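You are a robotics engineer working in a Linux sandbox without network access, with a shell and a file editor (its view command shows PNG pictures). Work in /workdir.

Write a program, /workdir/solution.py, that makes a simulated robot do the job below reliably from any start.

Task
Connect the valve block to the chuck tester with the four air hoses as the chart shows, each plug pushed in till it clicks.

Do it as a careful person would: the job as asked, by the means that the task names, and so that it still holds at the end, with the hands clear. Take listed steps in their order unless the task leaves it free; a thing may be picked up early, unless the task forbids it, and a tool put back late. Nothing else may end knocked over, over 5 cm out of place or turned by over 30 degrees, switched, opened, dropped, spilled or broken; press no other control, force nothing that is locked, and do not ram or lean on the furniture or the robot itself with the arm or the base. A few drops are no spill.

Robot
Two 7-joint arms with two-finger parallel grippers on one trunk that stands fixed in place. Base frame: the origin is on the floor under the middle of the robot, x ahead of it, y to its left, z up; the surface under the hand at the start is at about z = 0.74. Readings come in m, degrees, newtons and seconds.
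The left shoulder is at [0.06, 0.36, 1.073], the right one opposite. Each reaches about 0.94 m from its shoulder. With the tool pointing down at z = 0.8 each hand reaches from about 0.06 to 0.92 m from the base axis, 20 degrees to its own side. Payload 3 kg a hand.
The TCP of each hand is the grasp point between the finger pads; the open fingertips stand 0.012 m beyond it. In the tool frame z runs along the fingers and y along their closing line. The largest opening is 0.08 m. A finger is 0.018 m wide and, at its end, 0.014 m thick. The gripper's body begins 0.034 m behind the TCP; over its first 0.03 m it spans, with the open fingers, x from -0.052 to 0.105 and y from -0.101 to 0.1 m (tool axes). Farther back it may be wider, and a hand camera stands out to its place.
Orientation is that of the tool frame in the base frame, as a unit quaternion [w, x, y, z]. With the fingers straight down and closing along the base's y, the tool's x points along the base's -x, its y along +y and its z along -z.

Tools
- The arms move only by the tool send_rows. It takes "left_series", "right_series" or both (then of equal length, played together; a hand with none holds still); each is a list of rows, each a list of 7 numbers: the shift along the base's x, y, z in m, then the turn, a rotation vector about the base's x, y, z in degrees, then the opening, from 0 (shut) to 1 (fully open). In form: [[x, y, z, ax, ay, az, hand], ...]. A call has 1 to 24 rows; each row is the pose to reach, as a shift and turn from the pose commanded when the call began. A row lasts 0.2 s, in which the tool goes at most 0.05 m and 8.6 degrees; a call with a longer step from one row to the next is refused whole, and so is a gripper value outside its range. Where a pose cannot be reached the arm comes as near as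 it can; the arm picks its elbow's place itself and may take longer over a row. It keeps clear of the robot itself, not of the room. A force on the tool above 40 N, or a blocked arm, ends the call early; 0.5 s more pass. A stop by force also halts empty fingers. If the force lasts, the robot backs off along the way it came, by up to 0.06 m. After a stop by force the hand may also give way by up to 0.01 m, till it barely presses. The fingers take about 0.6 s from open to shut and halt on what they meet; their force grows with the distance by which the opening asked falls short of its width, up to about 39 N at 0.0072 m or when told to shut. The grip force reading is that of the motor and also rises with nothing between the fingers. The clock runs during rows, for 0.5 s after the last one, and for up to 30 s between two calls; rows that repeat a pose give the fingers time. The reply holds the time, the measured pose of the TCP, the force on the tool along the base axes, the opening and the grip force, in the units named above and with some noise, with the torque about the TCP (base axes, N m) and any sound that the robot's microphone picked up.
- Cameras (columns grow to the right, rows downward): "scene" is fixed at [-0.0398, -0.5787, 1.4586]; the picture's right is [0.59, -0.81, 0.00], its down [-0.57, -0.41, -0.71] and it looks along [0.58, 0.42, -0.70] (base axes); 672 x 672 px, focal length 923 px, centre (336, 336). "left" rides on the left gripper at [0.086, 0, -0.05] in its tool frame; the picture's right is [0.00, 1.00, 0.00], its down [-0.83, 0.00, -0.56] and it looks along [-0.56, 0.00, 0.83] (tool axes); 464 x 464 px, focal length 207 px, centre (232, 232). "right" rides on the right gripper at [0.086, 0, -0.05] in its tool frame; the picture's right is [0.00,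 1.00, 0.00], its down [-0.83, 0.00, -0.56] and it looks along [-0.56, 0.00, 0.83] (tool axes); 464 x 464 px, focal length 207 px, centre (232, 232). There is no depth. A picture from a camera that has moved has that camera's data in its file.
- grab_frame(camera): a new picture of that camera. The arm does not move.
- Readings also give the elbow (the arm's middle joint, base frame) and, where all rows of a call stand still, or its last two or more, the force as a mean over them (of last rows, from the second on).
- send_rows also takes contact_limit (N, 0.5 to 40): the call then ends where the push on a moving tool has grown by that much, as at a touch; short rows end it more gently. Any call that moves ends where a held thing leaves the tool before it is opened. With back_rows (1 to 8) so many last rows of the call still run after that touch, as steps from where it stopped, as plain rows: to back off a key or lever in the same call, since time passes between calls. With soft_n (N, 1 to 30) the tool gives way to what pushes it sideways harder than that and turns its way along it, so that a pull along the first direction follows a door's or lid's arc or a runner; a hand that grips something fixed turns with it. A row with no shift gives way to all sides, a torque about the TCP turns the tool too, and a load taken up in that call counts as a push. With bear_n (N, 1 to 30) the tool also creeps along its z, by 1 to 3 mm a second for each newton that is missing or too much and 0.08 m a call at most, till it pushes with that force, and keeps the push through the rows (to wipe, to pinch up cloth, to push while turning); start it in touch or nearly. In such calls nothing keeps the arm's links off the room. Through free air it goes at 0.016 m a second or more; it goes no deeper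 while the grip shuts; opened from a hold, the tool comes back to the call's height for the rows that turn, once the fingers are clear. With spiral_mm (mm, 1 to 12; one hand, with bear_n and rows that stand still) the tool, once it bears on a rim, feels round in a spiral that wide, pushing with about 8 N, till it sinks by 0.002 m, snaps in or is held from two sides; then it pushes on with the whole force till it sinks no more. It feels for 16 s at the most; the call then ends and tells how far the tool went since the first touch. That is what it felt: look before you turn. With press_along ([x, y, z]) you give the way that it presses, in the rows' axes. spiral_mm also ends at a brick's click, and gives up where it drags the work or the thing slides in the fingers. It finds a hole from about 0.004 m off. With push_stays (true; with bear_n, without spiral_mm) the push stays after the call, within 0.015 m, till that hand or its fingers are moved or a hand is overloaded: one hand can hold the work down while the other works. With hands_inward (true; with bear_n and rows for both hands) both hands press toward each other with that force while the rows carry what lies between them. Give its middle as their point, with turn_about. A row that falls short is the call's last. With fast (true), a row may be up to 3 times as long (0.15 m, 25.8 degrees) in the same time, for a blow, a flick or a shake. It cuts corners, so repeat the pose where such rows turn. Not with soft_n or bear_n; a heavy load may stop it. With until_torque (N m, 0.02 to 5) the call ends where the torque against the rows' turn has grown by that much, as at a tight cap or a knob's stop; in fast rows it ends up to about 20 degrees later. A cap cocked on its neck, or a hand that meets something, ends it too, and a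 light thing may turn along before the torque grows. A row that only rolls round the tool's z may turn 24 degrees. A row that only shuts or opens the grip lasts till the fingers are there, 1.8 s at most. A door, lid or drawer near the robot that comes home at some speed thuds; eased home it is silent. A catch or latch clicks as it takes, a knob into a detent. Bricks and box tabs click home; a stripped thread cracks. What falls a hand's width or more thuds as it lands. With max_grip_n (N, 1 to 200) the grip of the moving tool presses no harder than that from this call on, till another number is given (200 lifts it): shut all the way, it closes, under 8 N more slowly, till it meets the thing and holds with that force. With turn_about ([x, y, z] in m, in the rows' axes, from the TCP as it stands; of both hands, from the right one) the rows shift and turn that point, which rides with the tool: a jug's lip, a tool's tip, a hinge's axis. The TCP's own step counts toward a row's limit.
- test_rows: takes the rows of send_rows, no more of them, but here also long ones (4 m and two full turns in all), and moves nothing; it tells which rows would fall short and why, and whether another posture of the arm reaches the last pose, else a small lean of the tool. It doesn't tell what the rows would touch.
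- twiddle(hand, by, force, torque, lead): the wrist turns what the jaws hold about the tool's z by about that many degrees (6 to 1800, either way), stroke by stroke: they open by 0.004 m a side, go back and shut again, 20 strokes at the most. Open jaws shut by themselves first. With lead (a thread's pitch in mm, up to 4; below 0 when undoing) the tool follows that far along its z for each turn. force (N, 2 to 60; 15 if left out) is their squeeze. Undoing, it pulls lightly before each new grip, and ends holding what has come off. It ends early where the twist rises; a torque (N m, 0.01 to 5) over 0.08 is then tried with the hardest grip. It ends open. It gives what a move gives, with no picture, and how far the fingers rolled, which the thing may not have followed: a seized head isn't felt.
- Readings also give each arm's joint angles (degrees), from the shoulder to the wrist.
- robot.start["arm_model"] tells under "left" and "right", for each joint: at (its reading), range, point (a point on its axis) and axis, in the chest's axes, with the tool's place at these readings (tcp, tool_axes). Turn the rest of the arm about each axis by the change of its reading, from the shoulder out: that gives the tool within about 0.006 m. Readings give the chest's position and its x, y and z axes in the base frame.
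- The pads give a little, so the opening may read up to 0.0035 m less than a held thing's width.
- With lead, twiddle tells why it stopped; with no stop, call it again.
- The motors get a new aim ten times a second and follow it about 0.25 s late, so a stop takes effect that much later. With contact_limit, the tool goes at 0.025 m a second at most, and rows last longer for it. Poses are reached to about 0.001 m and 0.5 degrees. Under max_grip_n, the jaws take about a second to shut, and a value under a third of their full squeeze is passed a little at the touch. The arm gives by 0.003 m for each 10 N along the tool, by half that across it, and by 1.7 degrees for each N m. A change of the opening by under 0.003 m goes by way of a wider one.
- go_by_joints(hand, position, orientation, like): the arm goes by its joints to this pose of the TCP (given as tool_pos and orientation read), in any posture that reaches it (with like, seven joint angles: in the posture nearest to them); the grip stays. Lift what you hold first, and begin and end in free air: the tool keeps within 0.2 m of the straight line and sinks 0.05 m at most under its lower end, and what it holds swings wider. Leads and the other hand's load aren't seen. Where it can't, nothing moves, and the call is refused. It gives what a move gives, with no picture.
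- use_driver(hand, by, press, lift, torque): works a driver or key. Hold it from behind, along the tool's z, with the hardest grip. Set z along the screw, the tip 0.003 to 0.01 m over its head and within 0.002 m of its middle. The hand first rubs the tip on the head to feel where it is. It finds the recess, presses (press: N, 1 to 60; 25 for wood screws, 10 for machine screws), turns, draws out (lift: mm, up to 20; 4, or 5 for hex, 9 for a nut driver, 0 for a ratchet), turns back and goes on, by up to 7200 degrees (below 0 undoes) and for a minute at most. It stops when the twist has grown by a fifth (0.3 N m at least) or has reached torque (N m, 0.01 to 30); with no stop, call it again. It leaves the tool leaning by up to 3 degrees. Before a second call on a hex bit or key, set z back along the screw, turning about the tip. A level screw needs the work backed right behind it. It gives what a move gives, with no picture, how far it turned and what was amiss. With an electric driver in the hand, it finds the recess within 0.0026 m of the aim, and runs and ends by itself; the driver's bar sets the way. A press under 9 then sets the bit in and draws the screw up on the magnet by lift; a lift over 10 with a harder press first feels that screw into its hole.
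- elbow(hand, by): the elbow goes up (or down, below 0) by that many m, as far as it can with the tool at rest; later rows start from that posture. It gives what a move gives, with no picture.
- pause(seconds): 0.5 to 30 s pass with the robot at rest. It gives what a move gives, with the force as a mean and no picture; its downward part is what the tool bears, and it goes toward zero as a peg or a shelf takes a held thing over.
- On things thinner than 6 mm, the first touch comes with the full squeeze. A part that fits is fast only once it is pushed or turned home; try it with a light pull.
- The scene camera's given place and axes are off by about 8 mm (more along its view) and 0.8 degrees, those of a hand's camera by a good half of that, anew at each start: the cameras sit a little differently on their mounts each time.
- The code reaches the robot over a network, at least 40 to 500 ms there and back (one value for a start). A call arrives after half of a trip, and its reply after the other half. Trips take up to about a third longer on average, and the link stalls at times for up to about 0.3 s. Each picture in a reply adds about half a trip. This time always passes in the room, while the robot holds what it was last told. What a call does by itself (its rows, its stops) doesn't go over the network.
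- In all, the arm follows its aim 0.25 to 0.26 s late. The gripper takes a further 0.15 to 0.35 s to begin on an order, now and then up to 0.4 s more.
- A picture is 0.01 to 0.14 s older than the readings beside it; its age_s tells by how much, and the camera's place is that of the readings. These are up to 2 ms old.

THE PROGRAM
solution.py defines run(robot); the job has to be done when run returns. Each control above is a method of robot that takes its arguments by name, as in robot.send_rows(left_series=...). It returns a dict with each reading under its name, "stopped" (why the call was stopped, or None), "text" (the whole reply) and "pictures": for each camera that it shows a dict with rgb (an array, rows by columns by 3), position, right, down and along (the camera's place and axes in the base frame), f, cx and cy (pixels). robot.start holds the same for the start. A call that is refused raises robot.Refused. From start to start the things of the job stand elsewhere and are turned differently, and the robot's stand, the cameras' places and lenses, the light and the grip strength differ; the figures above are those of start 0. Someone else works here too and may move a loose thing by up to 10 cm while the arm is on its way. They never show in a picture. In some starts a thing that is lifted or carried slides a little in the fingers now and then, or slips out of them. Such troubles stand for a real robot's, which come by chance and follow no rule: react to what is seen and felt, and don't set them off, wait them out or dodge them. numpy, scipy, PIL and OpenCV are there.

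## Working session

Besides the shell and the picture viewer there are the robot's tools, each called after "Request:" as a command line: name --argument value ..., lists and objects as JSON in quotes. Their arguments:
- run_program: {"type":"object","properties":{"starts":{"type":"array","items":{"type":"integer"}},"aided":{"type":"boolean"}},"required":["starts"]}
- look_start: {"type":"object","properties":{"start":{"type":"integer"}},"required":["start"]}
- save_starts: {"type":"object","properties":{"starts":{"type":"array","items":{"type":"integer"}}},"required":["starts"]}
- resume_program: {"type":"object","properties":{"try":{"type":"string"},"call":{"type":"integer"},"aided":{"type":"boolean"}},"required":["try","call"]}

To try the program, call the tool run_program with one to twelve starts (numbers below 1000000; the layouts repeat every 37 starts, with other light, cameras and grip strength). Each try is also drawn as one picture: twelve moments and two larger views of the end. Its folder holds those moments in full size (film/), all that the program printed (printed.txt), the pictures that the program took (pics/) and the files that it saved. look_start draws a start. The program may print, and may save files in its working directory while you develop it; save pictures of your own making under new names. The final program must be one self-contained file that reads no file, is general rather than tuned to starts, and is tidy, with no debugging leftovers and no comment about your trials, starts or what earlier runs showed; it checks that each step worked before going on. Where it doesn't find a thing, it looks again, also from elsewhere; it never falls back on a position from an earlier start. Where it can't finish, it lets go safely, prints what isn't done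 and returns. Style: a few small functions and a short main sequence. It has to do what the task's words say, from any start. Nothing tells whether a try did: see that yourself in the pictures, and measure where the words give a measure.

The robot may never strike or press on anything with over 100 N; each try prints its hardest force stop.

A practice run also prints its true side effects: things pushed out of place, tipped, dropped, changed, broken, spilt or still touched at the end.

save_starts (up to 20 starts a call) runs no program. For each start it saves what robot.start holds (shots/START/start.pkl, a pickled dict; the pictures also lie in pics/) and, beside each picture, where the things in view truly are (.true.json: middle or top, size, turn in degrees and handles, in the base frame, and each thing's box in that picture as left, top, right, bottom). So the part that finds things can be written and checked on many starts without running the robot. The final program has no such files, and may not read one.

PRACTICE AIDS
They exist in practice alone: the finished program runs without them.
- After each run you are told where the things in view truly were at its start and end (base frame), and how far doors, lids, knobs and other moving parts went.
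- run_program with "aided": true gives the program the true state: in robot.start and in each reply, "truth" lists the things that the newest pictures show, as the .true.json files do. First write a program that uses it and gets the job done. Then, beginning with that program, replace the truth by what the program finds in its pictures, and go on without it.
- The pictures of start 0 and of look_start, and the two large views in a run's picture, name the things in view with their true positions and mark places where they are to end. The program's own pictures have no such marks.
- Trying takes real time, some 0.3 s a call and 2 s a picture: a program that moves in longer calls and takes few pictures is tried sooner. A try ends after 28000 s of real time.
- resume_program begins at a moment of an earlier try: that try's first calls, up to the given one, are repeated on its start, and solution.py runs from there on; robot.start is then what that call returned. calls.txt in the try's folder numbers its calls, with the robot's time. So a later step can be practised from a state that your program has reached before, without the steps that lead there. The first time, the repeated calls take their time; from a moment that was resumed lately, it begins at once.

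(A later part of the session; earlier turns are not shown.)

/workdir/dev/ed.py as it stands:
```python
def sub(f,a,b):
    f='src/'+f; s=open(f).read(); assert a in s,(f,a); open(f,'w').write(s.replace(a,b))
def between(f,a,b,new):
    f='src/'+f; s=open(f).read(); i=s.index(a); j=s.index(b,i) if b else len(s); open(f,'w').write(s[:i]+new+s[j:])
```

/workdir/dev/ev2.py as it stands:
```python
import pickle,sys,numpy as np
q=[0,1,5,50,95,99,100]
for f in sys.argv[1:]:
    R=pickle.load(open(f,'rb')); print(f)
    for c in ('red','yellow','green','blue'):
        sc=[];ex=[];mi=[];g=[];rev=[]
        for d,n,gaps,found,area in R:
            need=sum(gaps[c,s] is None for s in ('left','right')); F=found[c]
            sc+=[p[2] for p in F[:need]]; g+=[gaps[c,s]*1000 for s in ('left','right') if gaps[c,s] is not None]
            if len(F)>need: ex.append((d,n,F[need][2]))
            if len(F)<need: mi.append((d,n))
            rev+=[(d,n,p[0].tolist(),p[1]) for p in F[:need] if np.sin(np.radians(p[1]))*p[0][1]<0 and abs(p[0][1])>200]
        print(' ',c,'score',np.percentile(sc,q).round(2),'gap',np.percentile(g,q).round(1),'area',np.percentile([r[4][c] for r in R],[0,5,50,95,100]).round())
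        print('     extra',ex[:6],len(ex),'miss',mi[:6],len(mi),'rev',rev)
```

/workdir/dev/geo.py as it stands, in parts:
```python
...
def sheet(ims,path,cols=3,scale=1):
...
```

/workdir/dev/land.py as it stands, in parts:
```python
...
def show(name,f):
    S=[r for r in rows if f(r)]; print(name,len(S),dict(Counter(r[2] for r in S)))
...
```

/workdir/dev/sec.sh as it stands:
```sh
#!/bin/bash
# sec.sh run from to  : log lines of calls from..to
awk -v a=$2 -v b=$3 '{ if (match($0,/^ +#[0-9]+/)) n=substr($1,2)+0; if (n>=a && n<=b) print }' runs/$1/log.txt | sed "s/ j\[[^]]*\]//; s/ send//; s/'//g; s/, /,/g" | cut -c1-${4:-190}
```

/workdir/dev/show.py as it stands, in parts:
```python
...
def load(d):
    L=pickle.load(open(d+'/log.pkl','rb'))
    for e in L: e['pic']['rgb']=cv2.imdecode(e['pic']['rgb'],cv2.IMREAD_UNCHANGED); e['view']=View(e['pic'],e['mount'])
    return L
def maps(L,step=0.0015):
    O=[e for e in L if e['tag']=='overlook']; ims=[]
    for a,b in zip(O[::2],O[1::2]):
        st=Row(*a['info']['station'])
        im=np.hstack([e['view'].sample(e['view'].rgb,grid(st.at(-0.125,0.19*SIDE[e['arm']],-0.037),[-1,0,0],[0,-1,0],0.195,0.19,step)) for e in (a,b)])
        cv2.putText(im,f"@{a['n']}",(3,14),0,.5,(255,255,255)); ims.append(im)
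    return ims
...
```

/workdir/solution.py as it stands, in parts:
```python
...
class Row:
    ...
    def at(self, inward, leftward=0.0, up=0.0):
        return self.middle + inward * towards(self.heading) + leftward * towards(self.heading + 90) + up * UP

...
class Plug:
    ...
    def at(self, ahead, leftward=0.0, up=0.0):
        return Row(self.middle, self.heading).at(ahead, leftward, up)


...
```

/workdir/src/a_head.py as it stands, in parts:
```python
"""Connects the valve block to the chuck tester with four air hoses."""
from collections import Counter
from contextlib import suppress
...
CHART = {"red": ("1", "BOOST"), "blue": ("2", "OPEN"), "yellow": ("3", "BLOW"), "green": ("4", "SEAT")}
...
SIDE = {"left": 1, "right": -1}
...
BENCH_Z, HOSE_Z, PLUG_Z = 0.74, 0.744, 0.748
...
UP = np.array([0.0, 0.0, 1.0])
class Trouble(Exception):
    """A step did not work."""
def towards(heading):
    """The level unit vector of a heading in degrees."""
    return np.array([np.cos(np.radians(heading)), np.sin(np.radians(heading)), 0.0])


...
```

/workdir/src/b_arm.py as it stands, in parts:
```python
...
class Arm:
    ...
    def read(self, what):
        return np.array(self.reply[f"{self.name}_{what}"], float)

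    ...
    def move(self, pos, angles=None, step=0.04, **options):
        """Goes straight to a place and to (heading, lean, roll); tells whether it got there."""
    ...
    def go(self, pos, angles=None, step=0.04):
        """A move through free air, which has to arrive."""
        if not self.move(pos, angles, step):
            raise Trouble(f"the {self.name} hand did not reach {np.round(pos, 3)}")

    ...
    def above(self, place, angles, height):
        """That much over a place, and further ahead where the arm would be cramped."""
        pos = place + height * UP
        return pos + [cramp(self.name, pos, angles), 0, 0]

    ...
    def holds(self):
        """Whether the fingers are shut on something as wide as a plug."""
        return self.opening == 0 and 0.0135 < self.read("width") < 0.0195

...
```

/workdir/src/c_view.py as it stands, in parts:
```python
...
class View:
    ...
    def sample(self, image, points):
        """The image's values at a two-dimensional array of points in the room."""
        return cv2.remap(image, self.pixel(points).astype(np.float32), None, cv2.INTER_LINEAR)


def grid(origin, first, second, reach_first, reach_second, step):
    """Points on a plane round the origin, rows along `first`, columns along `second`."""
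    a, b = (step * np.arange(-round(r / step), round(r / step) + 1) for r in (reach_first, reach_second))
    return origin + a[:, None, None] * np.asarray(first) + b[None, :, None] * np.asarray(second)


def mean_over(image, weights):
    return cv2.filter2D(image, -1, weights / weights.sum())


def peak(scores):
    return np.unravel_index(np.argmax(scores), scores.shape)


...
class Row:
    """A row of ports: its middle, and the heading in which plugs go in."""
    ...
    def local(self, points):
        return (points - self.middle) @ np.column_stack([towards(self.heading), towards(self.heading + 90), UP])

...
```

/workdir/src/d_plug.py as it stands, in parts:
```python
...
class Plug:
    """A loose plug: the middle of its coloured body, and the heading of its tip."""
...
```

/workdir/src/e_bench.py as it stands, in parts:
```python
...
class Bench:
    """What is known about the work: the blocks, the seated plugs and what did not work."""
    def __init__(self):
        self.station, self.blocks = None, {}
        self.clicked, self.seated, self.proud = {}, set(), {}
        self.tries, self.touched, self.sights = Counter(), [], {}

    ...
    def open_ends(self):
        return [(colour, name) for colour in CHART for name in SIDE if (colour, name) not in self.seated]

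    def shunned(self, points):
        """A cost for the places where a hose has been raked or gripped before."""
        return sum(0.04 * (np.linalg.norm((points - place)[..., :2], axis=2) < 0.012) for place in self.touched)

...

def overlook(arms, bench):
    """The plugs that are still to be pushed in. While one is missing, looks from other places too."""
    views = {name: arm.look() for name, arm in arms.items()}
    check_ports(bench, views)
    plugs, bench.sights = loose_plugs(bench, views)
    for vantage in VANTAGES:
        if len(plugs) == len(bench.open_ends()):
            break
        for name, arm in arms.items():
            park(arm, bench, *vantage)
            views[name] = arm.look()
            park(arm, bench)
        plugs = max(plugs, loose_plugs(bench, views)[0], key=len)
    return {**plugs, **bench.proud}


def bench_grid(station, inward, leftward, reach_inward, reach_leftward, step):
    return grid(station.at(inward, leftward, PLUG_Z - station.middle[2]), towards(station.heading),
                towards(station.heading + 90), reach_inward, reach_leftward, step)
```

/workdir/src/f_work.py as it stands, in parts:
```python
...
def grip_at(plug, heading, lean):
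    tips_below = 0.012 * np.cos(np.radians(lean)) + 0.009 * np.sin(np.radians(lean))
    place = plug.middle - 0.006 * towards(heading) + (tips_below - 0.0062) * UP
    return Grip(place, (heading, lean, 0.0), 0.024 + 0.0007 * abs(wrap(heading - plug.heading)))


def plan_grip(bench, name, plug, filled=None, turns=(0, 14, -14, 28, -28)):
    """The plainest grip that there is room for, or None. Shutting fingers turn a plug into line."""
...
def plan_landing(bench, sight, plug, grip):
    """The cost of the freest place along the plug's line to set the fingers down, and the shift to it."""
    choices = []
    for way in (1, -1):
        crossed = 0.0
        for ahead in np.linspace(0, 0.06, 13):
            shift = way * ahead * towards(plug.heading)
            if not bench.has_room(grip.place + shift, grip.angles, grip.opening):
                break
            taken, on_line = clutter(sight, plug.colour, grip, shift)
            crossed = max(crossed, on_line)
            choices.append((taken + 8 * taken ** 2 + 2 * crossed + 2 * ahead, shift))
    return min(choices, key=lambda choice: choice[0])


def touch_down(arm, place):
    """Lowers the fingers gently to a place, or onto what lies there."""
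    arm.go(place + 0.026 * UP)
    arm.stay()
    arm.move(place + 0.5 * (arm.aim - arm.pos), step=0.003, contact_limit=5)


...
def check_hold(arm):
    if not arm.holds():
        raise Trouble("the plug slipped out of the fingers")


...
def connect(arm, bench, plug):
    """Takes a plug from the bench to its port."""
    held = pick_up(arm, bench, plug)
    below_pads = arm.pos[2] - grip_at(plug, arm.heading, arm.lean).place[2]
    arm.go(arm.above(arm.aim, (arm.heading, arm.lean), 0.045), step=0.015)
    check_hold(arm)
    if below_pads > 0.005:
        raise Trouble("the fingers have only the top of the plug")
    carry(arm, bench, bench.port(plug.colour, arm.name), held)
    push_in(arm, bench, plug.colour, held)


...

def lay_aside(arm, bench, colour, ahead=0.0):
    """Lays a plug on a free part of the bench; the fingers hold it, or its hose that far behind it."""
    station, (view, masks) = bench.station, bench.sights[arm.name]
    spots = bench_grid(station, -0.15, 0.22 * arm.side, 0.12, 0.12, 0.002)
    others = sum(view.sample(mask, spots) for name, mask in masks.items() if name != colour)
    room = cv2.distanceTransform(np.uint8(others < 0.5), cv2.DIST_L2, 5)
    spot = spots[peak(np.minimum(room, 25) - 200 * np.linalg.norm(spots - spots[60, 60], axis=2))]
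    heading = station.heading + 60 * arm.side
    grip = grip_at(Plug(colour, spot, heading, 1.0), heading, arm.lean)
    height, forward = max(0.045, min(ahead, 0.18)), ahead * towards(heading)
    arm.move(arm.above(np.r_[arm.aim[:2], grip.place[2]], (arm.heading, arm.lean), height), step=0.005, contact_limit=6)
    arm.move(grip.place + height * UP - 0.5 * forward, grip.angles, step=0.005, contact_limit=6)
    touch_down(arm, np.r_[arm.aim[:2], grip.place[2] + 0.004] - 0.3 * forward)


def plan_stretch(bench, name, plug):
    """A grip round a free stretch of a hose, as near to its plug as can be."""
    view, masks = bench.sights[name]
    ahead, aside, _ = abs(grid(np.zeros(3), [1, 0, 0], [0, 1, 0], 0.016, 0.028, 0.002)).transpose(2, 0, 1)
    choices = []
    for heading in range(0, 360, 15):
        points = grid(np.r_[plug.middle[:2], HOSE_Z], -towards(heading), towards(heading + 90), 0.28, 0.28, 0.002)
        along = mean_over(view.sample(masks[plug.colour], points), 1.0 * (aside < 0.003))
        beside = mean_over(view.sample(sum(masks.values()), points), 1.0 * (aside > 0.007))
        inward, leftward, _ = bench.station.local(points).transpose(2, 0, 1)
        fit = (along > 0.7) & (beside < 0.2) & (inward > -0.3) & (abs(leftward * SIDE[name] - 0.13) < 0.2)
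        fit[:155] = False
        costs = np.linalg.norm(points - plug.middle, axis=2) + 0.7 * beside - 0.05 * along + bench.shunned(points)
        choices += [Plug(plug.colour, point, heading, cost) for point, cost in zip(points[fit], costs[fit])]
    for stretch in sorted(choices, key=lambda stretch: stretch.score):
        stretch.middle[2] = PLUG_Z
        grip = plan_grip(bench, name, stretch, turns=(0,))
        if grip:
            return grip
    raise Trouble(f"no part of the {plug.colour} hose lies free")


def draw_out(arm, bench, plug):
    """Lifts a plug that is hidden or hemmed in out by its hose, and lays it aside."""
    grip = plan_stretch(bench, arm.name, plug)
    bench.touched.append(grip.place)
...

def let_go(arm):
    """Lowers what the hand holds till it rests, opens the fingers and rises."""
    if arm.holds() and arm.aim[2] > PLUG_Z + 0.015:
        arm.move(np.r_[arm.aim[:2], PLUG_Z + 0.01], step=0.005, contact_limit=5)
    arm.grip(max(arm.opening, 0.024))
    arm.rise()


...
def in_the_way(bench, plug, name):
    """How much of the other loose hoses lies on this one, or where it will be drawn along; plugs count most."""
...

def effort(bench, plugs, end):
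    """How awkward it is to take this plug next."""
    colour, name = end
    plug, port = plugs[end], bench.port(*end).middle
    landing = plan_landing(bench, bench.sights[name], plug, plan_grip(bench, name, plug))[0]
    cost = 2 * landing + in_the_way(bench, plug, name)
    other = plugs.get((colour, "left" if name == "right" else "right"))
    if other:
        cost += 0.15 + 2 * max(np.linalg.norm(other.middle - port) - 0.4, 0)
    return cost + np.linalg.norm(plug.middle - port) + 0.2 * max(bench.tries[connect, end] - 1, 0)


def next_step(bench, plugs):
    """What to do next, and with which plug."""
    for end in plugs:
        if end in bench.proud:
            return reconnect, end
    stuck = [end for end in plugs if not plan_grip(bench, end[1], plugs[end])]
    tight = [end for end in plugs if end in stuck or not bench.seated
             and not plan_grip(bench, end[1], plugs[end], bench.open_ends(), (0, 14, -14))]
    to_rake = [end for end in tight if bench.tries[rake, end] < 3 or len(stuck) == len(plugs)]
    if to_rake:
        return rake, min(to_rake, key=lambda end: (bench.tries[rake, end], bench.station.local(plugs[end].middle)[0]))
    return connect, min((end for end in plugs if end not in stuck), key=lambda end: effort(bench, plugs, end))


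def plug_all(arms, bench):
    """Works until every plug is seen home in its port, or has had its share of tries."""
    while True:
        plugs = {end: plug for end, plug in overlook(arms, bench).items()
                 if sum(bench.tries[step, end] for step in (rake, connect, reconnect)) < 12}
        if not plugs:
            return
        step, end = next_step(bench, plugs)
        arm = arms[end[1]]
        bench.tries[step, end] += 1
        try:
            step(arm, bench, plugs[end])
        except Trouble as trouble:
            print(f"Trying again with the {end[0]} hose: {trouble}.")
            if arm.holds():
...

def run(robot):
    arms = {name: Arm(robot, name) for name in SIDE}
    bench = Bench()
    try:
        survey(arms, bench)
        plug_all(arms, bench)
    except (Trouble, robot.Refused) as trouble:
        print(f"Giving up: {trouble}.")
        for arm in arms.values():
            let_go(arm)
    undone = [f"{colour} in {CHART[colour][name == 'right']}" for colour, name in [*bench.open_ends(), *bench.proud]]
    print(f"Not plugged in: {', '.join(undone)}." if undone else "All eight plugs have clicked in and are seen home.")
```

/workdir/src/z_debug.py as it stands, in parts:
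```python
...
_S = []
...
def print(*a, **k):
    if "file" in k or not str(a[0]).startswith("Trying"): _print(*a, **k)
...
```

Request:
run_program --starts '[146,129]'

```text
start 146: the program ran to its end; ended at 215 s after 107 calls; force stops 0; side effects: none; picture: runs/027_start146/film.png
truly, at the start (base frame, m): red air hose middle [0.589, -0.077, 0.744]; red hose plug middle [0.59, 0.168, 0.748], turned -167.0 degrees; red hose plug middle [0.587, -0.323, 0.748], turned -164.0 degrees; blue air hose middle [0.42, -0.218, 0.744]; blue hose plug middle [0.401, 0.027, 0.748], turned 159.0 degrees; blue hose plug middle [0.444, -0.463, 0.748], turned 151.0 degrees; yellow air hose middle [0.526, -0.11, 0.744]; yellow hose plug middle [0.513, 0.135, 0.748], turned -158.0 degrees; yellow hose plug middle [0.538, -0.355, 0.748], turned -159.0 degrees; green air hose middle [0.437, -0.141, 0.744]; green hose plug middle [0.419, 0.104, 0.748], turned 164.0 degrees; green hose plug middle [0.449, -0.387, 0.748], turned 155.0 degrees
truly, at the end (base frame, m): red air hose middle [0.589, -0.077, 0.744]; red hose plug middle [0.59, 0.168, 0.748], turned -167.0 degrees; red hose plug middle [0.587, -0.323, 0.748], turned -164.0 degrees; blue air hose middle [0.406, -0.131, 0.745]; blue hose plug middle [0.405, 0.114, 0.748], turned -94.0 degrees; blue hose plug middle [0.433, -0.374, 0.749], turned -79.0 degrees; yellow air hose middle [0.526, -0.11, 0.744]; yellow hose plug middle [0.513, 0.135, 0.748], turned 12.0 degrees; yellow hose plug middle [0.538, -0.355, 0.748], turned -159.0 degrees; green air hose middle [0.414, -0.097, 0.748]; green hose plug middle [0.491, 0.128, 0.748], turned -30.0 degrees; green hose plug middle [0.441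, -0.331, 0.748], turned -154.0 degrees; brass height sleeve middle [0.54, -0.61, 0.794], turned -90.0 degrees; round anvil middle [0.42, -0.61, 0.757], turned -90.0 degrees; anvil holder middle [0.42, -0.61, 0.747], turned -90.0 degrees; hose chart middle [0.873, -0.206, 0.873], turned -91.0 degrees
Not plugged in: red in 1, red in BOOST, blue in 2, blue in OPEN, yellow in 3, yellow in BLOW, green in 4, green in SEAT.
^gR !draw_out@49 ^bL ^rL !draw_out@70 ^bR ^gL

start 129: the program ran to its end; ended at 227 s after 118 calls; force stops 0; side effects: none; picture: runs/027_start129/film.png
truly, at the start (base frame, m): red air hose middle [0.501, -0.14, 0.745]; red hose plug middle [0.469, 0.102, 0.748], turned 179.0 degrees; red hose plug middle [0.582, -0.369, 0.748], turned -62.0 degrees; blue air hose middle [0.357, -0.156, 0.744]; blue hose plug middle [0.342, 0.089, 0.748], turned -164.0 degrees; blue hose plug middle [0.371, -0.401, 0.748], turned -167.0 degrees; yellow air hose middle [0.54, -0.08, 0.744]; yellow hose plug middle [0.557, 0.163, 0.748], turned -174.0 degrees; yellow hose plug middle [0.51, -0.323, 0.748], turned 160.0 degrees; green air hose middle [0.417, -0.166, 0.744]; green hose plug middle [0.42, 0.08, 0.748], turned -168.0 degrees; green hose plug middle [0.414, -0.411, 0.748], turned -168.0 degrees; brass height sleeve middle [0.54, -0.61, 0.794], turned -90.0 degrees; hose chart middle [0.864, -0.144, 0.873], turned -93.0 degrees; anvil holder middle [0.42, -0.61, 0.747], turned -90.0 degrees
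truly, at the end (base frame, m): red air hose middle [0.469, -0.111, 0.747]; red hose plug middle [0.492, 0.123, 0.748], turned -134.0 degrees; red hose plug middle [0.542, -0.339, 0.748], turned 118.0 degrees; blue air hose middle [0.404, -0.146, 0.748]; blue hose plug middle [0.432, 0.088, 0.748], turned 160.0 degrees; blue hose plug middle [0.475, -0.374, 0.748], turned 28.0 degrees; yellow air hose middle [0.54, -0.08, 0.744]; yellow hose plug middle [0.557, 0.163, 0.748], turned 177.0 degrees; yellow hose plug middle [0.507, -0.323, 0.748], turned 95.0 degrees; green air hose middle [0.409, -0.11, 0.744]; green hose plug middle [0.429, 0.133, 0.748], turned 121.0 degrees; green hose plug middle [0.44, -0.349, 0.748], turned -175.0 degrees; brass height sleeve middle [0.54, -0.61, 0.794], turned -90.0 degrees; round anvil middle [0.42, -0.61, 0.757], turned -90.0 degrees; anvil holder middle [0.42, -0.61, 0.747], turned -90.0 degrees
Not plugged in: red in 1, red in BOOST, blue in 2, blue in OPEN, yellow in 3, yellow in BLOW, green in 4, green in SEAT.
^gR ^bL ^rL ^bR ^gL !draw_out@113
```

```bash
cd /workdir && cat > dev/mm.py <<'EOF'
import sys; sys.path.insert(0,'dev')
exec(open('dev/show.py').read().split("if __name__")[0])
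ims=[]
for a in sys.argv[1:]:
    d,lo,hi=(a.split(':')+['0','9999'])[:3]; L=[e for e in load('runs/'+d) if int(lo)<=e['n']<=int(hi) and e['tag']=='overlook']
    P=[]; last=-99
    for x,y in zip(L,L[1:]):
        if x['arm']=='left' and y['n']==x['n']+1: P+=[x,y]
    ims+=maps(P,0.002)
geo.sheet(ims,'v/a.png',cols=4 if len(ims)>12 else 3)
EOF
python dev/mm.py 027_start146 027_start129; grep -h "^!!" runs/027_*/log.txt; dev/sec.sh 027_start146 42 66 130; python dev/ev2.py dev/ev_new.pkl
```

```text
!! draw_out: the fingers did not get the hose
!! draw_out: the fingers did not get the hose
!! draw_out: no part of the red hose lies free
   #42 t69.9 r n13 pos[492.8,-366.0,1000.5] e[-0.4,-0.2,0.5] F[0.2,0.7,-0.4] w0.08   
overlook @42  
    rL[-30,273]h87s0.94 rR[-33,-207]h269s0.94 bL[-218,131]h93s0.93 bR[-176,-349]h274s0.93 yL[-106,240]h91s0.96 yR[-83,-240]h272s0.
draw_out @44 right green [-171.0,-272.4] h271 s0.87
   #45 t77.7 r n14 pos[448.9,-312.8,855.3] e[-0.2,0.5,-0.9] F[-0.2,0.2,0.4] w0.0282   
   #46 t78.9 r n2 pos[449.1,-313.4,782.2] e[-0.0,-0.1,0.0] F[-0.5,0.3,-0.4] w0.0282   
   #47 t79.8 r n1 pos[449.1,-314.4,782.3] e[-0.0,-1.1,0.1] F[-0.9,0.2,0.1] w0.0282   
   #48 t82.5 r n9 pos[449.0,-313.1,760.4] e[-0.1,-0.3,4.3] F[0.5,0.3,1.2] w0.0282 {contact_limit: 5}  stopped in row 9 (right hand
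   #49 t84.3 r n3 pos[448.8,-313.2,760.3] e[-0.2,-0.1,-0.1] F[-0.3,-0.9,2.2] w0.0001   
!! draw_out: the fingers did not get the hose
   #50 t86.1 r n3 pos[448.9,-313.2,760.5] e[-0.1,-0.1,0.1] F[0.7,0.1,0.5] w0.0239   
   #51 t87.4 r n3 pos[448.8,-276.4,858.1] e[-0.4,0.7,-1.9] F[-0.3,-0.5,0.0] w0.0241   
   #52 t90.8 r n13 pos[489.4,-371.8,999.9] e[-0.7,-1.0,-0.1] F[0.5,-0.3,-0.3] w0.0241   
overlook @52  
    rL[-29,273]h87s0.95 rR[-33,-207]h270s0.95 bL[-218,130]h92s0.93 bR[-177,-350]h275s0.95 yL[-106,240]h91s0.96 yR[-83,-240]h271s0.
draw_out @54 left blue [-218.0,129.6] h92 s0.93
   #55 t98.5 l n13 pos[404.7,-65.7,856.3] e[-0.7,1.7,0.1] F[0.5,-0.1,0.4] w0.0273   
   #56 t99.7 l n2 pos[404.9,-65.8,781.8] e[-0.5,1.6,-0.4] F[-0.8,0.3,0.5] w0.0273   
   #57 t100.6 l n1 pos[405.0,-65.8,781.5] e[-0.4,1.6,-0.7] F[-0.4,0.2,-0.2] w0.0273   
   #58 t103.2 l n9 pos[405.4,-67.6,755.6] e[-0.1,0.6,-0.9] F[-0.4,-0.2,0.1] w0.0273 {contact_limit: 5}  
   #59 t105.0 l n3 pos[405.4,-67.7,755.7] e[-0.1,0.5,-0.8] F[0.7,-0.1,-0.1] w0.005   
lay_aside @59 left 
   #60 t109.4 l n18 pos[405.2,-68.1,842.6] e[-0.3,0.1,-0.0] F[-0.2,-0.9,-0.3] w0.005 {contact_limit: 6}  
   #61 t112.9 l n14 pos[423.3,-0.5,841.9] e[-0.8,1.4,-0.7] F[0.0,-0.2,0.1] w0.005 {contact_limit: 6}  
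   #62 t116.5 l n14 pos[442.8,65.2,843.1] e[0.2,0.8,0.5] F[0.2,-0.4,-0.5] w0.005 {contact_limit: 6}  
   #63 t117.7 l n2 pos[428.9,41.2,786.4] e[-0.8,-0.7,0.2] F[0.4,-0.2,-0.2] w0.005   
   #64 t118.7 l n1 pos[428.9,41.3,786.6] e[-0.8,-0.6,0.4] F[0.0,-0.5,-0.1] w0.005   
   #65 t121.2 l n9 pos[430.0,42.9,760.3] e[-0.1,0.6,0.4] F[0.2,1.3,1.6] w0.005 {contact_limit: 5}  
   #66 t123.0 l n3 pos[430.6,42.3,760.3] e[0.5,0.0,0.4] F[1.2,-0.6,2.6] w0.0239   
dev/ev_new.pkl
  red score [0.76 0.78 0.84 0.94 0.96 0.97 0.98] gap [-1.5 -1.3 -1.   0.   1.3  2.   5.5] area [1419. 1839. 2379. 3258. 3621.]
     extra [('018_start2', 433, 0.67)] 1 miss [('018_start10', 249), ('023_start7', 118)] 2 rev []
  yellow score [0.73 0.75 0.84 0.93 0.96 0.96 0.97] gap [-1.3 -1.1 -0.5  0.5  2.   2.6  2.7] area [1033. 2188. 3420. 4515. 4883.]
     extra [('018_start11', 243, 0.64), ('018_start14', 122, 0.62), ('018_start2', 433, 0.64), ('019_start17', 444, 0.62), ('019_start18', 225, 0.63), ('019_start24', 224, 0.63)] 17 miss [('018_start10', 249), ('025_start2', 690)] 2 rev []
  green score [0.72 0.84 0.89 0.94 0.96 0.96 0.98] gap [-1.5 -1.5 -1.3 -0.2  1.   2.2  2.3] area [   0. 1933. 2478. 3291. 4111.]
     extra [('018_start2', 433, 0.66), ('019_start17', 444, 0.66)] 2 miss [('018_start10', 249), ('023_start26', 639), ('023_start7', 433), ('025_start1', 535), ('025_start5', 651)] 5 rev []
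  blue score [0.68 0.91 0.93 0.95 0.96 0.97 0.97] gap [-1.7 -1.5 -1.  -0.   1.5  1.9  2.5] area [1054. 1698. 2179. 2670. 2972.]
     extra [('018_start2', 433, 0.68)] 1 miss [] 0 rev []
```

View /workdir/v/a.png

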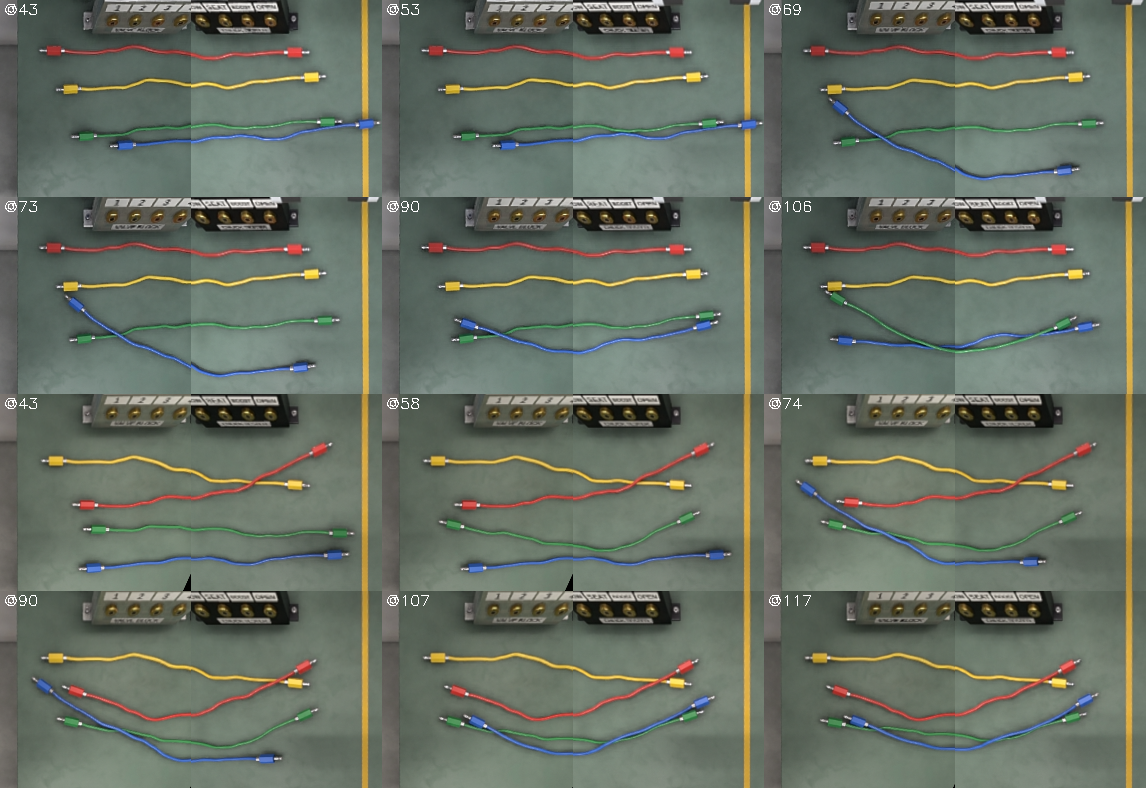

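```bash
cd /workdir && python - <<'EOF'
exec(open('dev/ed.py').read())
between('f_work.py','def lay_aside(','def let_go(','''def lay_aside(arm, bench, colour, ahead=0.0):
    """Lays a plug on a free part of the bench; the fingers hold it, or its hose that far behind it."""
    station, (view, masks) = bench.station, bench.sights[arm.name]
    spots = bench_grid(station, -0.15, 0.22 * arm.side, 0.12, 0.12, 0.002)
    others = sum(view.sample(mask, spots) for name, mask in masks.items() if name != colour)
    room = np.minimum(0.002 * cv2.distanceTransform(np.uint8(others < 0.5), cv2.DIST_L2, 5), 0.05)
    spot = spots[peak(room - 5 * np.sum((spots - spots.mean(axis=(0, 1))) ** 2, axis=2))]
    heading = station.heading + 65 * arm.side
    grip = grip_at(Plug(colour, spot - ahead * towards(heading), heading, 1.0), heading, arm.lean)
    high = grip.place + np.clip(ahead, 0.045, 0.15) * UP
    if station.local(arm.aim)[0] > -0.1:
        arm.go(arm.aim - 0.04 * towards(station.heading), step=0.005)
    for place, angles in ((np.r_[arm.aim[:2], high[2]], (arm.heading, arm.lean, 0)), (high, grip.angles)):
        arm.move(arm.above(place, angles, 0), angles, step=0.005, contact_limit=6)
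    touch_down(arm, np.r_[arm.aim[:2], grip.place[2] + 0.004])


def plan_stretch(bench, name, plug):
    """A grip round a free stretch of a hose, as near to its plug as can be."""
    view, masks = bench.sights[name]
    aside = abs(grid(np.zeros(3), [1, 0, 0], [0, 1, 0], 0.016, 0.028, 0.002)[..., 1])
    stretches = []
    for heading in range(0, 360, 15):
        behind = np.r_[plug.middle[:2], HOSE_Z] - 0.15 * towards(heading)
        points = grid(behind, towards(heading), towards(heading + 90), 0.12, 0.2, 0.002)
        along = mean_over(view.sample(masks[plug.colour], points), 1.0 * (aside < 0.003))
        beside = mean_over(view.sample(sum(masks.values()), points), 1.0 * (aside > 0.007))
        inward, leftward, _ = bench.station.local(points).transpose(2, 0, 1)
        fit = (along > 0.7) & (beside < 0.25) & (inward > -0.3) & (abs(leftward * SIDE[name] - 0.13) < 0.2)
        costs = np.linalg.norm(points - plug.middle, axis=2) + 1.2 * beside - 0.05 * along + bench.shunned(points)
        stretches += [Plug(plug.colour, np.r_[point[:2], PLUG_Z], heading, cost)
                      for point, cost in zip(points[fit], costs[fit])]
    for stretch in sorted(stretches, key=lambda stretch: stretch.score):
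        grip = plan_grip(bench, name, stretch, turns=(0,))
        if grip:
            return grip
    raise Trouble(f"no part of the {plug.colour} hose lies free")


def draw_out(arm, bench, plug):
    """Lifts a plug that is hidden or hemmed in out by its hose, and lays it aside."""
    grip = plan_stretch(bench, arm.name, plug)
    bench.touched.append(grip.place)
    arm.opening = 0.028
    arm.go(arm.above(grip.place, grip.angles, 0.1), grip.angles)
    touch_down(arm, grip.place)
    arm.grip(0.0)
    if not 0.003 < arm.read("width") < 0.008:
        raise Trouble("the fingers did not get the hose")
    lay_aside(arm, bench, plug.colour, np.linalg.norm(plug.middle - grip.place))
    let_go(arm)


''')
between('f_work.py','def effort(','def run(','''def effort(bench, plugs, end):
    """How awkward it is to take this plug next."""
    colour, name = end
    plug, port = plugs[end], bench.port(*end).middle
    landing = plan_landing(bench, bench.sights[name], plug, plan_grip(bench, name, plug))[0]
    cost = 2 * landing + in_the_way(bench, plug, name)
    other = plugs.get(other_end(end))
    if other:
        cost += 0.15 + 2 * max(np.linalg.norm(other.middle - port) - 0.4, 0)
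    return cost + np.linalg.norm(plug.middle - port) + 0.2 * max(bench.tried[end].count(connect) - 1, 0)


def needed_step(bench, end, plug):
    """What has to be done next with this plug."""
    tried = bench.tried[end]
    if end in bench.proud:
        return reconnect
    if not plug.score or tried[-2:] == [connect, connect]:
        return draw_out
    if not plan_grip(bench, end[1], plug):
        return draw_out if (bench.seated or tried.count(rake) >= 3) and tried[-1:] != [draw_out] else rake
    tight = not bench.seated and not plan_grip(bench, end[1], plug, bench.open_ends(), (0, 14, -14))
    return rake if tight and tried.count(rake) < 3 else connect


def next_step(bench, plugs):
    """The next step and its plug. Plugs are freed first, before hoses are led over them."""
    def rank(end):
        inward, leftward, _ = bench.station.local(plugs[end].middle)
        if steps[end] is not connect:
            return bench.tried[end].count(steps[end]), inward
        before_ports = bench.seated and inward > -0.13 and abs(leftward) < 0.2
        return 2.5, effort(bench, plugs, end) - (10 if before_ports else 0)

    steps = {end: needed_step(bench, end, plug) for end, plug in plugs.items()}
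    end = min(plugs, key=rank)
    return steps[end], end


def plug_all(arms, bench):
    """Works until every plug is seen home in its port, or has had its share of tries."""
    while plugs := {end: plug for end, plug in overlook(arms, bench).items() if len(bench.tried[end]) < 14}:
        step, end = next_step(bench, plugs)
        arm = arms[end[1]]
        bench.tried[end].append(step)
        try:
            step(arm, bench, plugs[end])
        except Trouble as trouble:
            print(f"Trying again with the {end[0]} hose: {trouble}.")
            if arm.holds():
                with suppress(Trouble):
                    lay_aside(arm, bench, end[0])
            let_go(arm)
        park(arm, bench)


''')
sub('a_head.py','from collections import Counter','from collections import defaultdict')
sub('e_bench.py','self.tries, self.touched, self.sights = Counter(), [], {}','self.tried, self.touched, self.sights = defaultdict(list), [], {}')
sub('e_bench.py','''def overlook(arms, bench):''','''def other_end(end):
    return end[0], "left" if end[1] == "right" else "right"


def follow_hose(bench, colour, start):
    """Follows a hose from one end to where it is last seen; that stands in for the plug that is not found."""
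    points = bench_grid(bench.station, -0.13, 0.0, 0.2, 0.4, 0.004)
    seen = np.max([view.sample(masks[colour], points) for view, masks in bench.sights.values()], axis=0) > 0.5
    ahead = cv2.dilate(np.uint8(seen), np.ones((5, 5))) > 0
    front, last = np.linalg.norm((points - start)[..., :2], axis=2) < 0.06, start
    while front.any():
        last = points[front & seen][0] if np.any(front & seen) else last
        ahead &= ~front
        front = ahead & (cv2.dilate(np.uint8(front), np.ones((3, 3))) > 0)
    return Plug(colour, last, 0.0, 0.0)


def overlook(arms, bench):''')
sub('e_bench.py','''    return {**plugs, **bench.proud}
''','''    found = {**{end: bench.port(*end) for end in bench.seated}, **plugs}
    unseen = {end: follow_hose(bench, end[0], found[other_end(end)].middle)
              for end in bench.open_ends() if end not in found and other_end(end) in found}
    return {**plugs, **unseen, **bench.proud}
''')
sub('f_work.py','choices.append((taken + 8 * taken ** 2 + 2 * crossed + 2 * ahead, shift))','choices.append((taken + 8 * taken ** 2 + 2 * crossed + 2 * ahead + (40 if way > 0 else 130) * ahead ** 2, shift))')
EOF
cat > dev/nxt.py <<'EOF'
import sys; sys.path.insert(0,'dev')
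exec(open('dev/show.py').read().split("if __name__")[0])
class A:
    def __init__(s,v): s.v=v
    def look(s): return s.v
def park(*a): pass
ims=[]
for arg in sys.argv[1:]:
    d,n=arg.split('@'); L=[e for e in load('runs/'+d) if e['tag']=='overlook' and e['n']>=int(n)][:2]
    a=L[0]; B=Bench(); B.station=Row(*a['info']['station']); B.blocks={k:Row(*v) for k,v in a['info']['blocks'].items()}
    B.clicked={(c,s):True for c in CHART for s in SIDE}
    plugs=overlook({e['arm']:A(e['view']) for e in L},B)
    im=np.ascontiguousarray(maps(L,0.0015)[0]); px=lambda p:(int((0.38-B.station.local(p)[1])/0.0015),int((0.07-B.station.local(p)[0])/0.0015))
    txt=[]
    for end,p in plugs.items():
        st=needed_step(B,end,p); txt.append(f"{end[0][0]}{end[1][0]}:{st.__name__}:{p.score:.2f}"); cv2.circle(im,px(p.middle),9,(255,255,255),1)
        try:
            g=plan_stretch(B,end[1],p); cv2.arrowedLine(im,px(g.place),px(g.place+0.03*towards(g.angles[0])),(255,0,255),2,tipLength=.4)
        except Trouble: txt[-1]+='(none)'
    s,e=next_step(B,plugs) if plugs else (None,None); print(arg,' '.join(txt),'->',s and s.__name__,e); ims.append(im)
geo.sheet(ims,'v/a.png',cols=3)
EOF
rm -f v/a.png; time python dev/nxt.py 025_start2@170 025_start2@329 025_start2@352 025_start2@690 025_start5@168 025_start5@217 025_start5@384 025_start5@651 025_start1@535 023_start26@639 023_start7@433 026_start122@187
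```

```text
025_start2@170 rl:connect:0.96 bl:connect:0.95 br:connect:0.94 yr:connect:0.87 gl:connect:0.91 gr:connect:0.94 -> connect ('yellow', 'right')
025_start2@329 yr:draw_out:0.71 -> draw_out ('yellow', 'right')
025_start2@352 rr:connect:0.93 yr:draw_out:0.00 -> draw_out ('yellow', 'right')
025_start2@690 yr:draw_out:0.00 -> draw_out ('yellow', 'right')
025_start5@168 bl:connect:0.94 br:connect:0.93 yl:connect:0.85 yr:connect:0.94 gl:connect:0.91 -> connect ('yellow', 'left')
025_start5@217 rl:connect:0.96 bl:connect:0.95 yl:connect:0.94 gl:connect:0.91 -> connect ('red', 'left')
025_start5@384 rl:draw_out:0.76 gl:connect:0.75 -> draw_out ('red', 'left')
025_start5@651 gl:draw_out:0.00 -> draw_out ('green', 'left')
025_start1@535 gr:draw_out:0.00 -> draw_out ('green', 'right')
023_start26@639 gr:draw_out:0.00 -> draw_out ('green', 'right')
023_start7@433 gl:draw_out:0.00(none) -> draw_out ('green', 'left')
026_start122@187 yr:connect:0.95 gr:connect:0.94 -> connect ('yellow', 'right')
real	1m0.508s
user	0m58.629s
sys	0m1.092s
```

View /workdir/v/a.png

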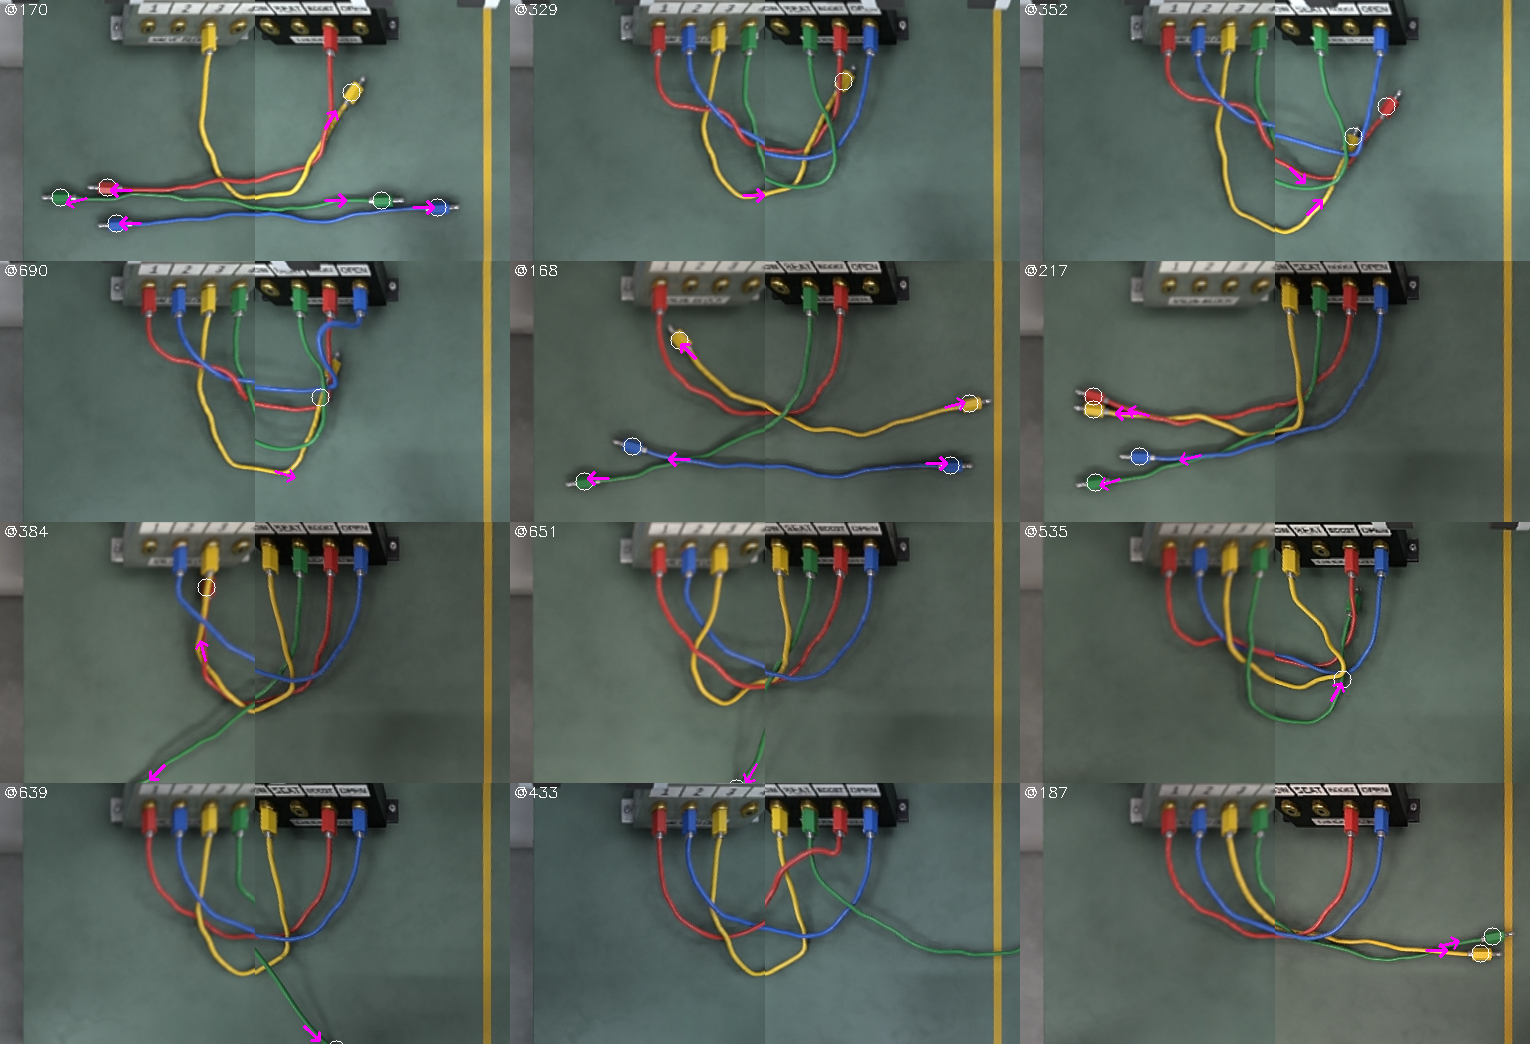

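```bash
cd /workdir && dev/sec.sh 025_start1 560 590 175 | grep -v "effort\|gap" | sed 's/press_along: \[[^]]*\]//; s/stopped in row//'; ls runs/025_start1/film | tail -4
```

```text
   #560 t1064.4 r n2 pos[483.5,-72.8,782.6] e[-1.4,-1.9,-0.1] F[-0.5,-0.3,0.5] w0.024   
   #561 t1065.3 r n1 pos[483.7,-72.8,782.5] e[-1.2,-1.9,-0.2] F[0.7,0.0,0.2] w0.024   
   #562 t1067.9 r n9 pos[484.7,-71.4,756.1] e[-0.8,-1.4,-0.7] F[-0.6,-0.2,-0.4] w0.024 {contact_limit: 5}  
   #563 t1069.6 r n5 pos[509.1,-76.1,756.2] e[-1.0,-1.4,-0.6] F[0.8,-0.7,-0.2] w0.0238 {contact_limit: 10}  
   #564 t1071.3 r n3 pos[509.1,-76.1,756.3] e[-1.0,-1.4,-0.5] F[-0.4,-0.5,0.2] w0.0168   
   held [1.3,-0.0,10.3]
   #565 t1072.9 r n4 pos[510.3,-77.5,794.0] e[0.2,-2.8,-7.8] F[1.3,-0.4,-18.7] w0.0154   
carry @565 right 
   #566 t1074.3 r n3 pos[463.4,-52.2,800.1] e[3.6,-2.9,0.2] F[7.4,-1.7,-5.1] w0.0154   
   #567 t1075.8 r n4 pos[514.8,-48.5,798.7] e[-3.7,1.0,1.5] F[-6.9,-0.2,1.0] w0.0154   
   #568 t1076.9 r n1 pos[515.7,-49.0,798.6] e[-2.8,0.5,1.4] F[-5.3,0.3,1.1] w0.0154   
push_in @568 right 
   #569 t1077.8 r n1 pos[527.0,-48.4,793.9] e[-3.9,1.3,1.4] F[-6.4,1.3,2.2] w0.0154   
   #570 t1080.8 r n1 pos[533.1,-45.9,794.9] e[2.2,3.8,2.4] F[-5.8,-0.4,0.2] w0.0154 {bear_n: 22,spiral_mm: 6,}  stop
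   #571 t1082.3 r n4 pos[532.4,-45.6,788.2] e[0.4,0.6,1.0] F[-6.3,0.7,2.4] w0.0154   
   #572 t1095.0 r n1 pos[538.9,-42.6,783.1] e[6.9,3.6,-4.1] F[-5.2,-1.5,-1.4] w0.0154 {bear_n: 22,spiral_mm: 6,}  st
   #573 t1097.1 r n6 pos[541.3,-42.7,792.6] e[0.0,0.3,-1.1] F[-7.4,-1.3,-2.7] w0.0154   
   #574 t1114.8 r n1 pos[545.9,-50.6,790.4] e[4.6,-7.6,-3.3] F[-14.9,-0.1,-0.4] w0.0154 {bear_n: 22,spiral_mm: 6,}  
   #575 t1131.8 r n1 pos[548.8,-58.1,792.4] e[2.9,-7.5,2.0] F[-6.9,3.0,-0.4] w0.0154 {bear_n: 30,spiral_mm: 6,}  
!! push_in: the plug did not click in
!! connect: the plug did not click in
lay_aside @575 right 
   #576 t1134.3 r n9 pos[510.9,-61.0,790.6] e[2.1,-3.0,-1.8] F[0.6,0.4,0.2] w0.0154   
   #577 t1135.3 r n1 pos[511.1,-61.4,797.5] e[2.3,-3.4,-2.5] F[0.6,0.7,-0.8] w0.0154   
   #578 t1138.7 r n8 pos[461.8,-137.8,796.3] e[36.5,47.2,0.1] F[5.8,8.6,-2.0] w0.017    7 (right hand): the force on the tool passed its limit 
!! lay_aside: the right hand did not reach [ 0.425 -0.185  0.796]
   #579 t1140.4 r n8 pos[461.8,-135.9,783.4] e[0.0,1.9,25.4] F[2.0,7.5,0.4] w0.0162 {contact_limit: 5}   5 (right hand): the force on the tool changed by as muc
   #580 t1142.6 r n3 pos[462.0,-135.7,783.6] e[0.2,0.2,0.2] F[2.3,3.5,-0.4] w0.0251   
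   #581 t1145.2 r n3 pos[449.6,-120.1,841.5] e[9.8,-0.8,-18.5] F[5.8,5.4,-8.2] w0.033    3 (right hand): the force on the tool passed its limit 
   #582 t1146.6 r n1 pos[448.7,-116.5,853.1] e[3.8,-0.9,-6.9] F[17.7,8.0,-23.4] w0.0278   
   #583 t1147.9 r n21 pos[448.2,-120.7,856.3] e[8.7,98.6,-143.4] F[2.2,3.3,-7.2] w0.0451    3 (right hand): the force on the tool passed its limit 
   #584 t1150.0 r n5 pos[454.0,-129.8,871.3] e[14.5,89.5,-128.4] F[6.0,7.9,-11.4] w0.0359  pop  3 (right hand): the force on the tool passed its limit 
   #585 t1151.5 go_b r n0 pos[459.4,-143.4,876.9] e[19.9,75.9,-122.8] F[2.8,11.1,-10.3] w0.0551 {hand: right,position: [0.43947599574457363,-0.2192502658098583,0.9996781794386
   #586 t1153.0 r n17 pos[459.6,-137.9,875.0] e[20.1,81.4,-124.7] F[11.2,17.3,-18.1] w0.0284    3 (right hand): the force on the tool passed its limit 
   #587 t1154.2 go_b r n0 pos[462.6,-138.6,876.1] e[23.1,80.7,-123.6] F[9.8,19.3,-19.3] w0.0282 {hand: right,position: [0.43947599574457363,-0.2192502658098583,1.0396781794386
   #588 t1155.4 r n16 pos[462.8,-136.0,876.5] e[23.3,83.3,-123.2] F[10.4,17.3,-19.0] w0.0278    3 (right hand): the force on the tool passed its limit 
   #589 t1156.6 go_b r n0 pos[461.6,-136.5,874.6] e[22.1,82.8,-125.1] F[9.6,19.0,-18.4] w0.027 {hand: right,position: [0.43947599574457363,-0.2192502658098583,0.95967817943861
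   #590 t1157.7 r n14 pos[461.2,-133.7,875.6] e[21.7,85.6,-124.1] F[11.6,16.7,-19.0] w0.026    2 (right hand): the force on the tool passed its limit 
08_724s.png
09_849s.png
10_1016s.png
11_1161s.png
```

```bash
cd /workdir && python - <<'EOF'
import re,glob,numpy as np
R=[]
for d in sorted(glob.glob('runs/01[89]_*')+glob.glob('runs/02[3456]_*')):
    T=open(d+'/log.txt').read()
    for part in re.split(r'\n(?=connect @)',T)[1:]:
        part=part.split('\noverlook')[0]
        m=re.search(r'held .*\n.* F(\[.*?\])',part)
        if not m: continue
        F=[np.linalg.norm(eval(x)) for x in re.findall(r' F(\[.*?\])',part[m.start():].split('push_in')[0].split('!!')[0])]
        R.append((round(F[0],1),round(max(F),1),d[5:],part.split()[1],'!!' not in part))
print(len(R)); print([r for r in sorted(R) if r[1]>3.5])
EOF
```

```text
341
[(np.float64(0.1), np.float64(3.6), '023_start7', '@95', True), (np.float64(5.9), np.float64(5.9), '025_start2', '@403', True), (np.float64(18.7), np.float64(18.7), '025_start1', '@554', False)]
```

```bash
cd /workdir && python - <<'EOF'
exec(open('dev/ed.py').read())
sub('f_work.py','''        raise Trouble("the fingers have only the top of the plug")
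''','''        raise Trouble("the fingers have only the top of the plug")
    if np.linalg.norm(arm.read("wrist_force")) > 8:
        raise Trouble("the hose is caught")
''')
EOF
cat > src/t_inject.py <<'EOF'


# ---- fault injection (test only)
_carry0, _K = carry, defaultdict(int)
def carry(arm, bench, port, held):
    seed = int(abs(bench.station.middle[0] * 20) + abs(bench.station.middle[1] * 20 + 0.5) * 7) + int(arm.robot.start["left_tool_pos"][0] * 1e4)
    rng = np.random.default_rng(seed); when = [int(rng.integers(2, 5)), int(rng.integers(6, 9))]; kinds = [seed % 3, (seed + 1) % 3]
    _K["carry"] += 1
    kind = kinds[when.index(_K["carry"])] if _K["carry"] in when else None
    if kind == 0:
        arm.move(bench.station.at(-0.345, 0.13 * arm.side, 0.015), (150 * arm.side, 20, 0), step=0.005, contact_limit=5)
    elif kind == 1:
        arm.go(port.at(-0.11, 0.02 * arm.side, 0.015), (port.heading + 15 * arm.side, arm.lean, 0), step=0.02)
    else:
        _carry0(arm, bench, port, held)
    if kind is not None:
        _S.append(f"<drop{kind}>"); arm.grip(0.03); arm.grip(0.0); check_hold(arm)
EOF
cat src/[a-g]_*.py src/z_debug.py src/t_inject.py > solution.py; python -m py_compile solution.py
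```

```text
(no output)
```

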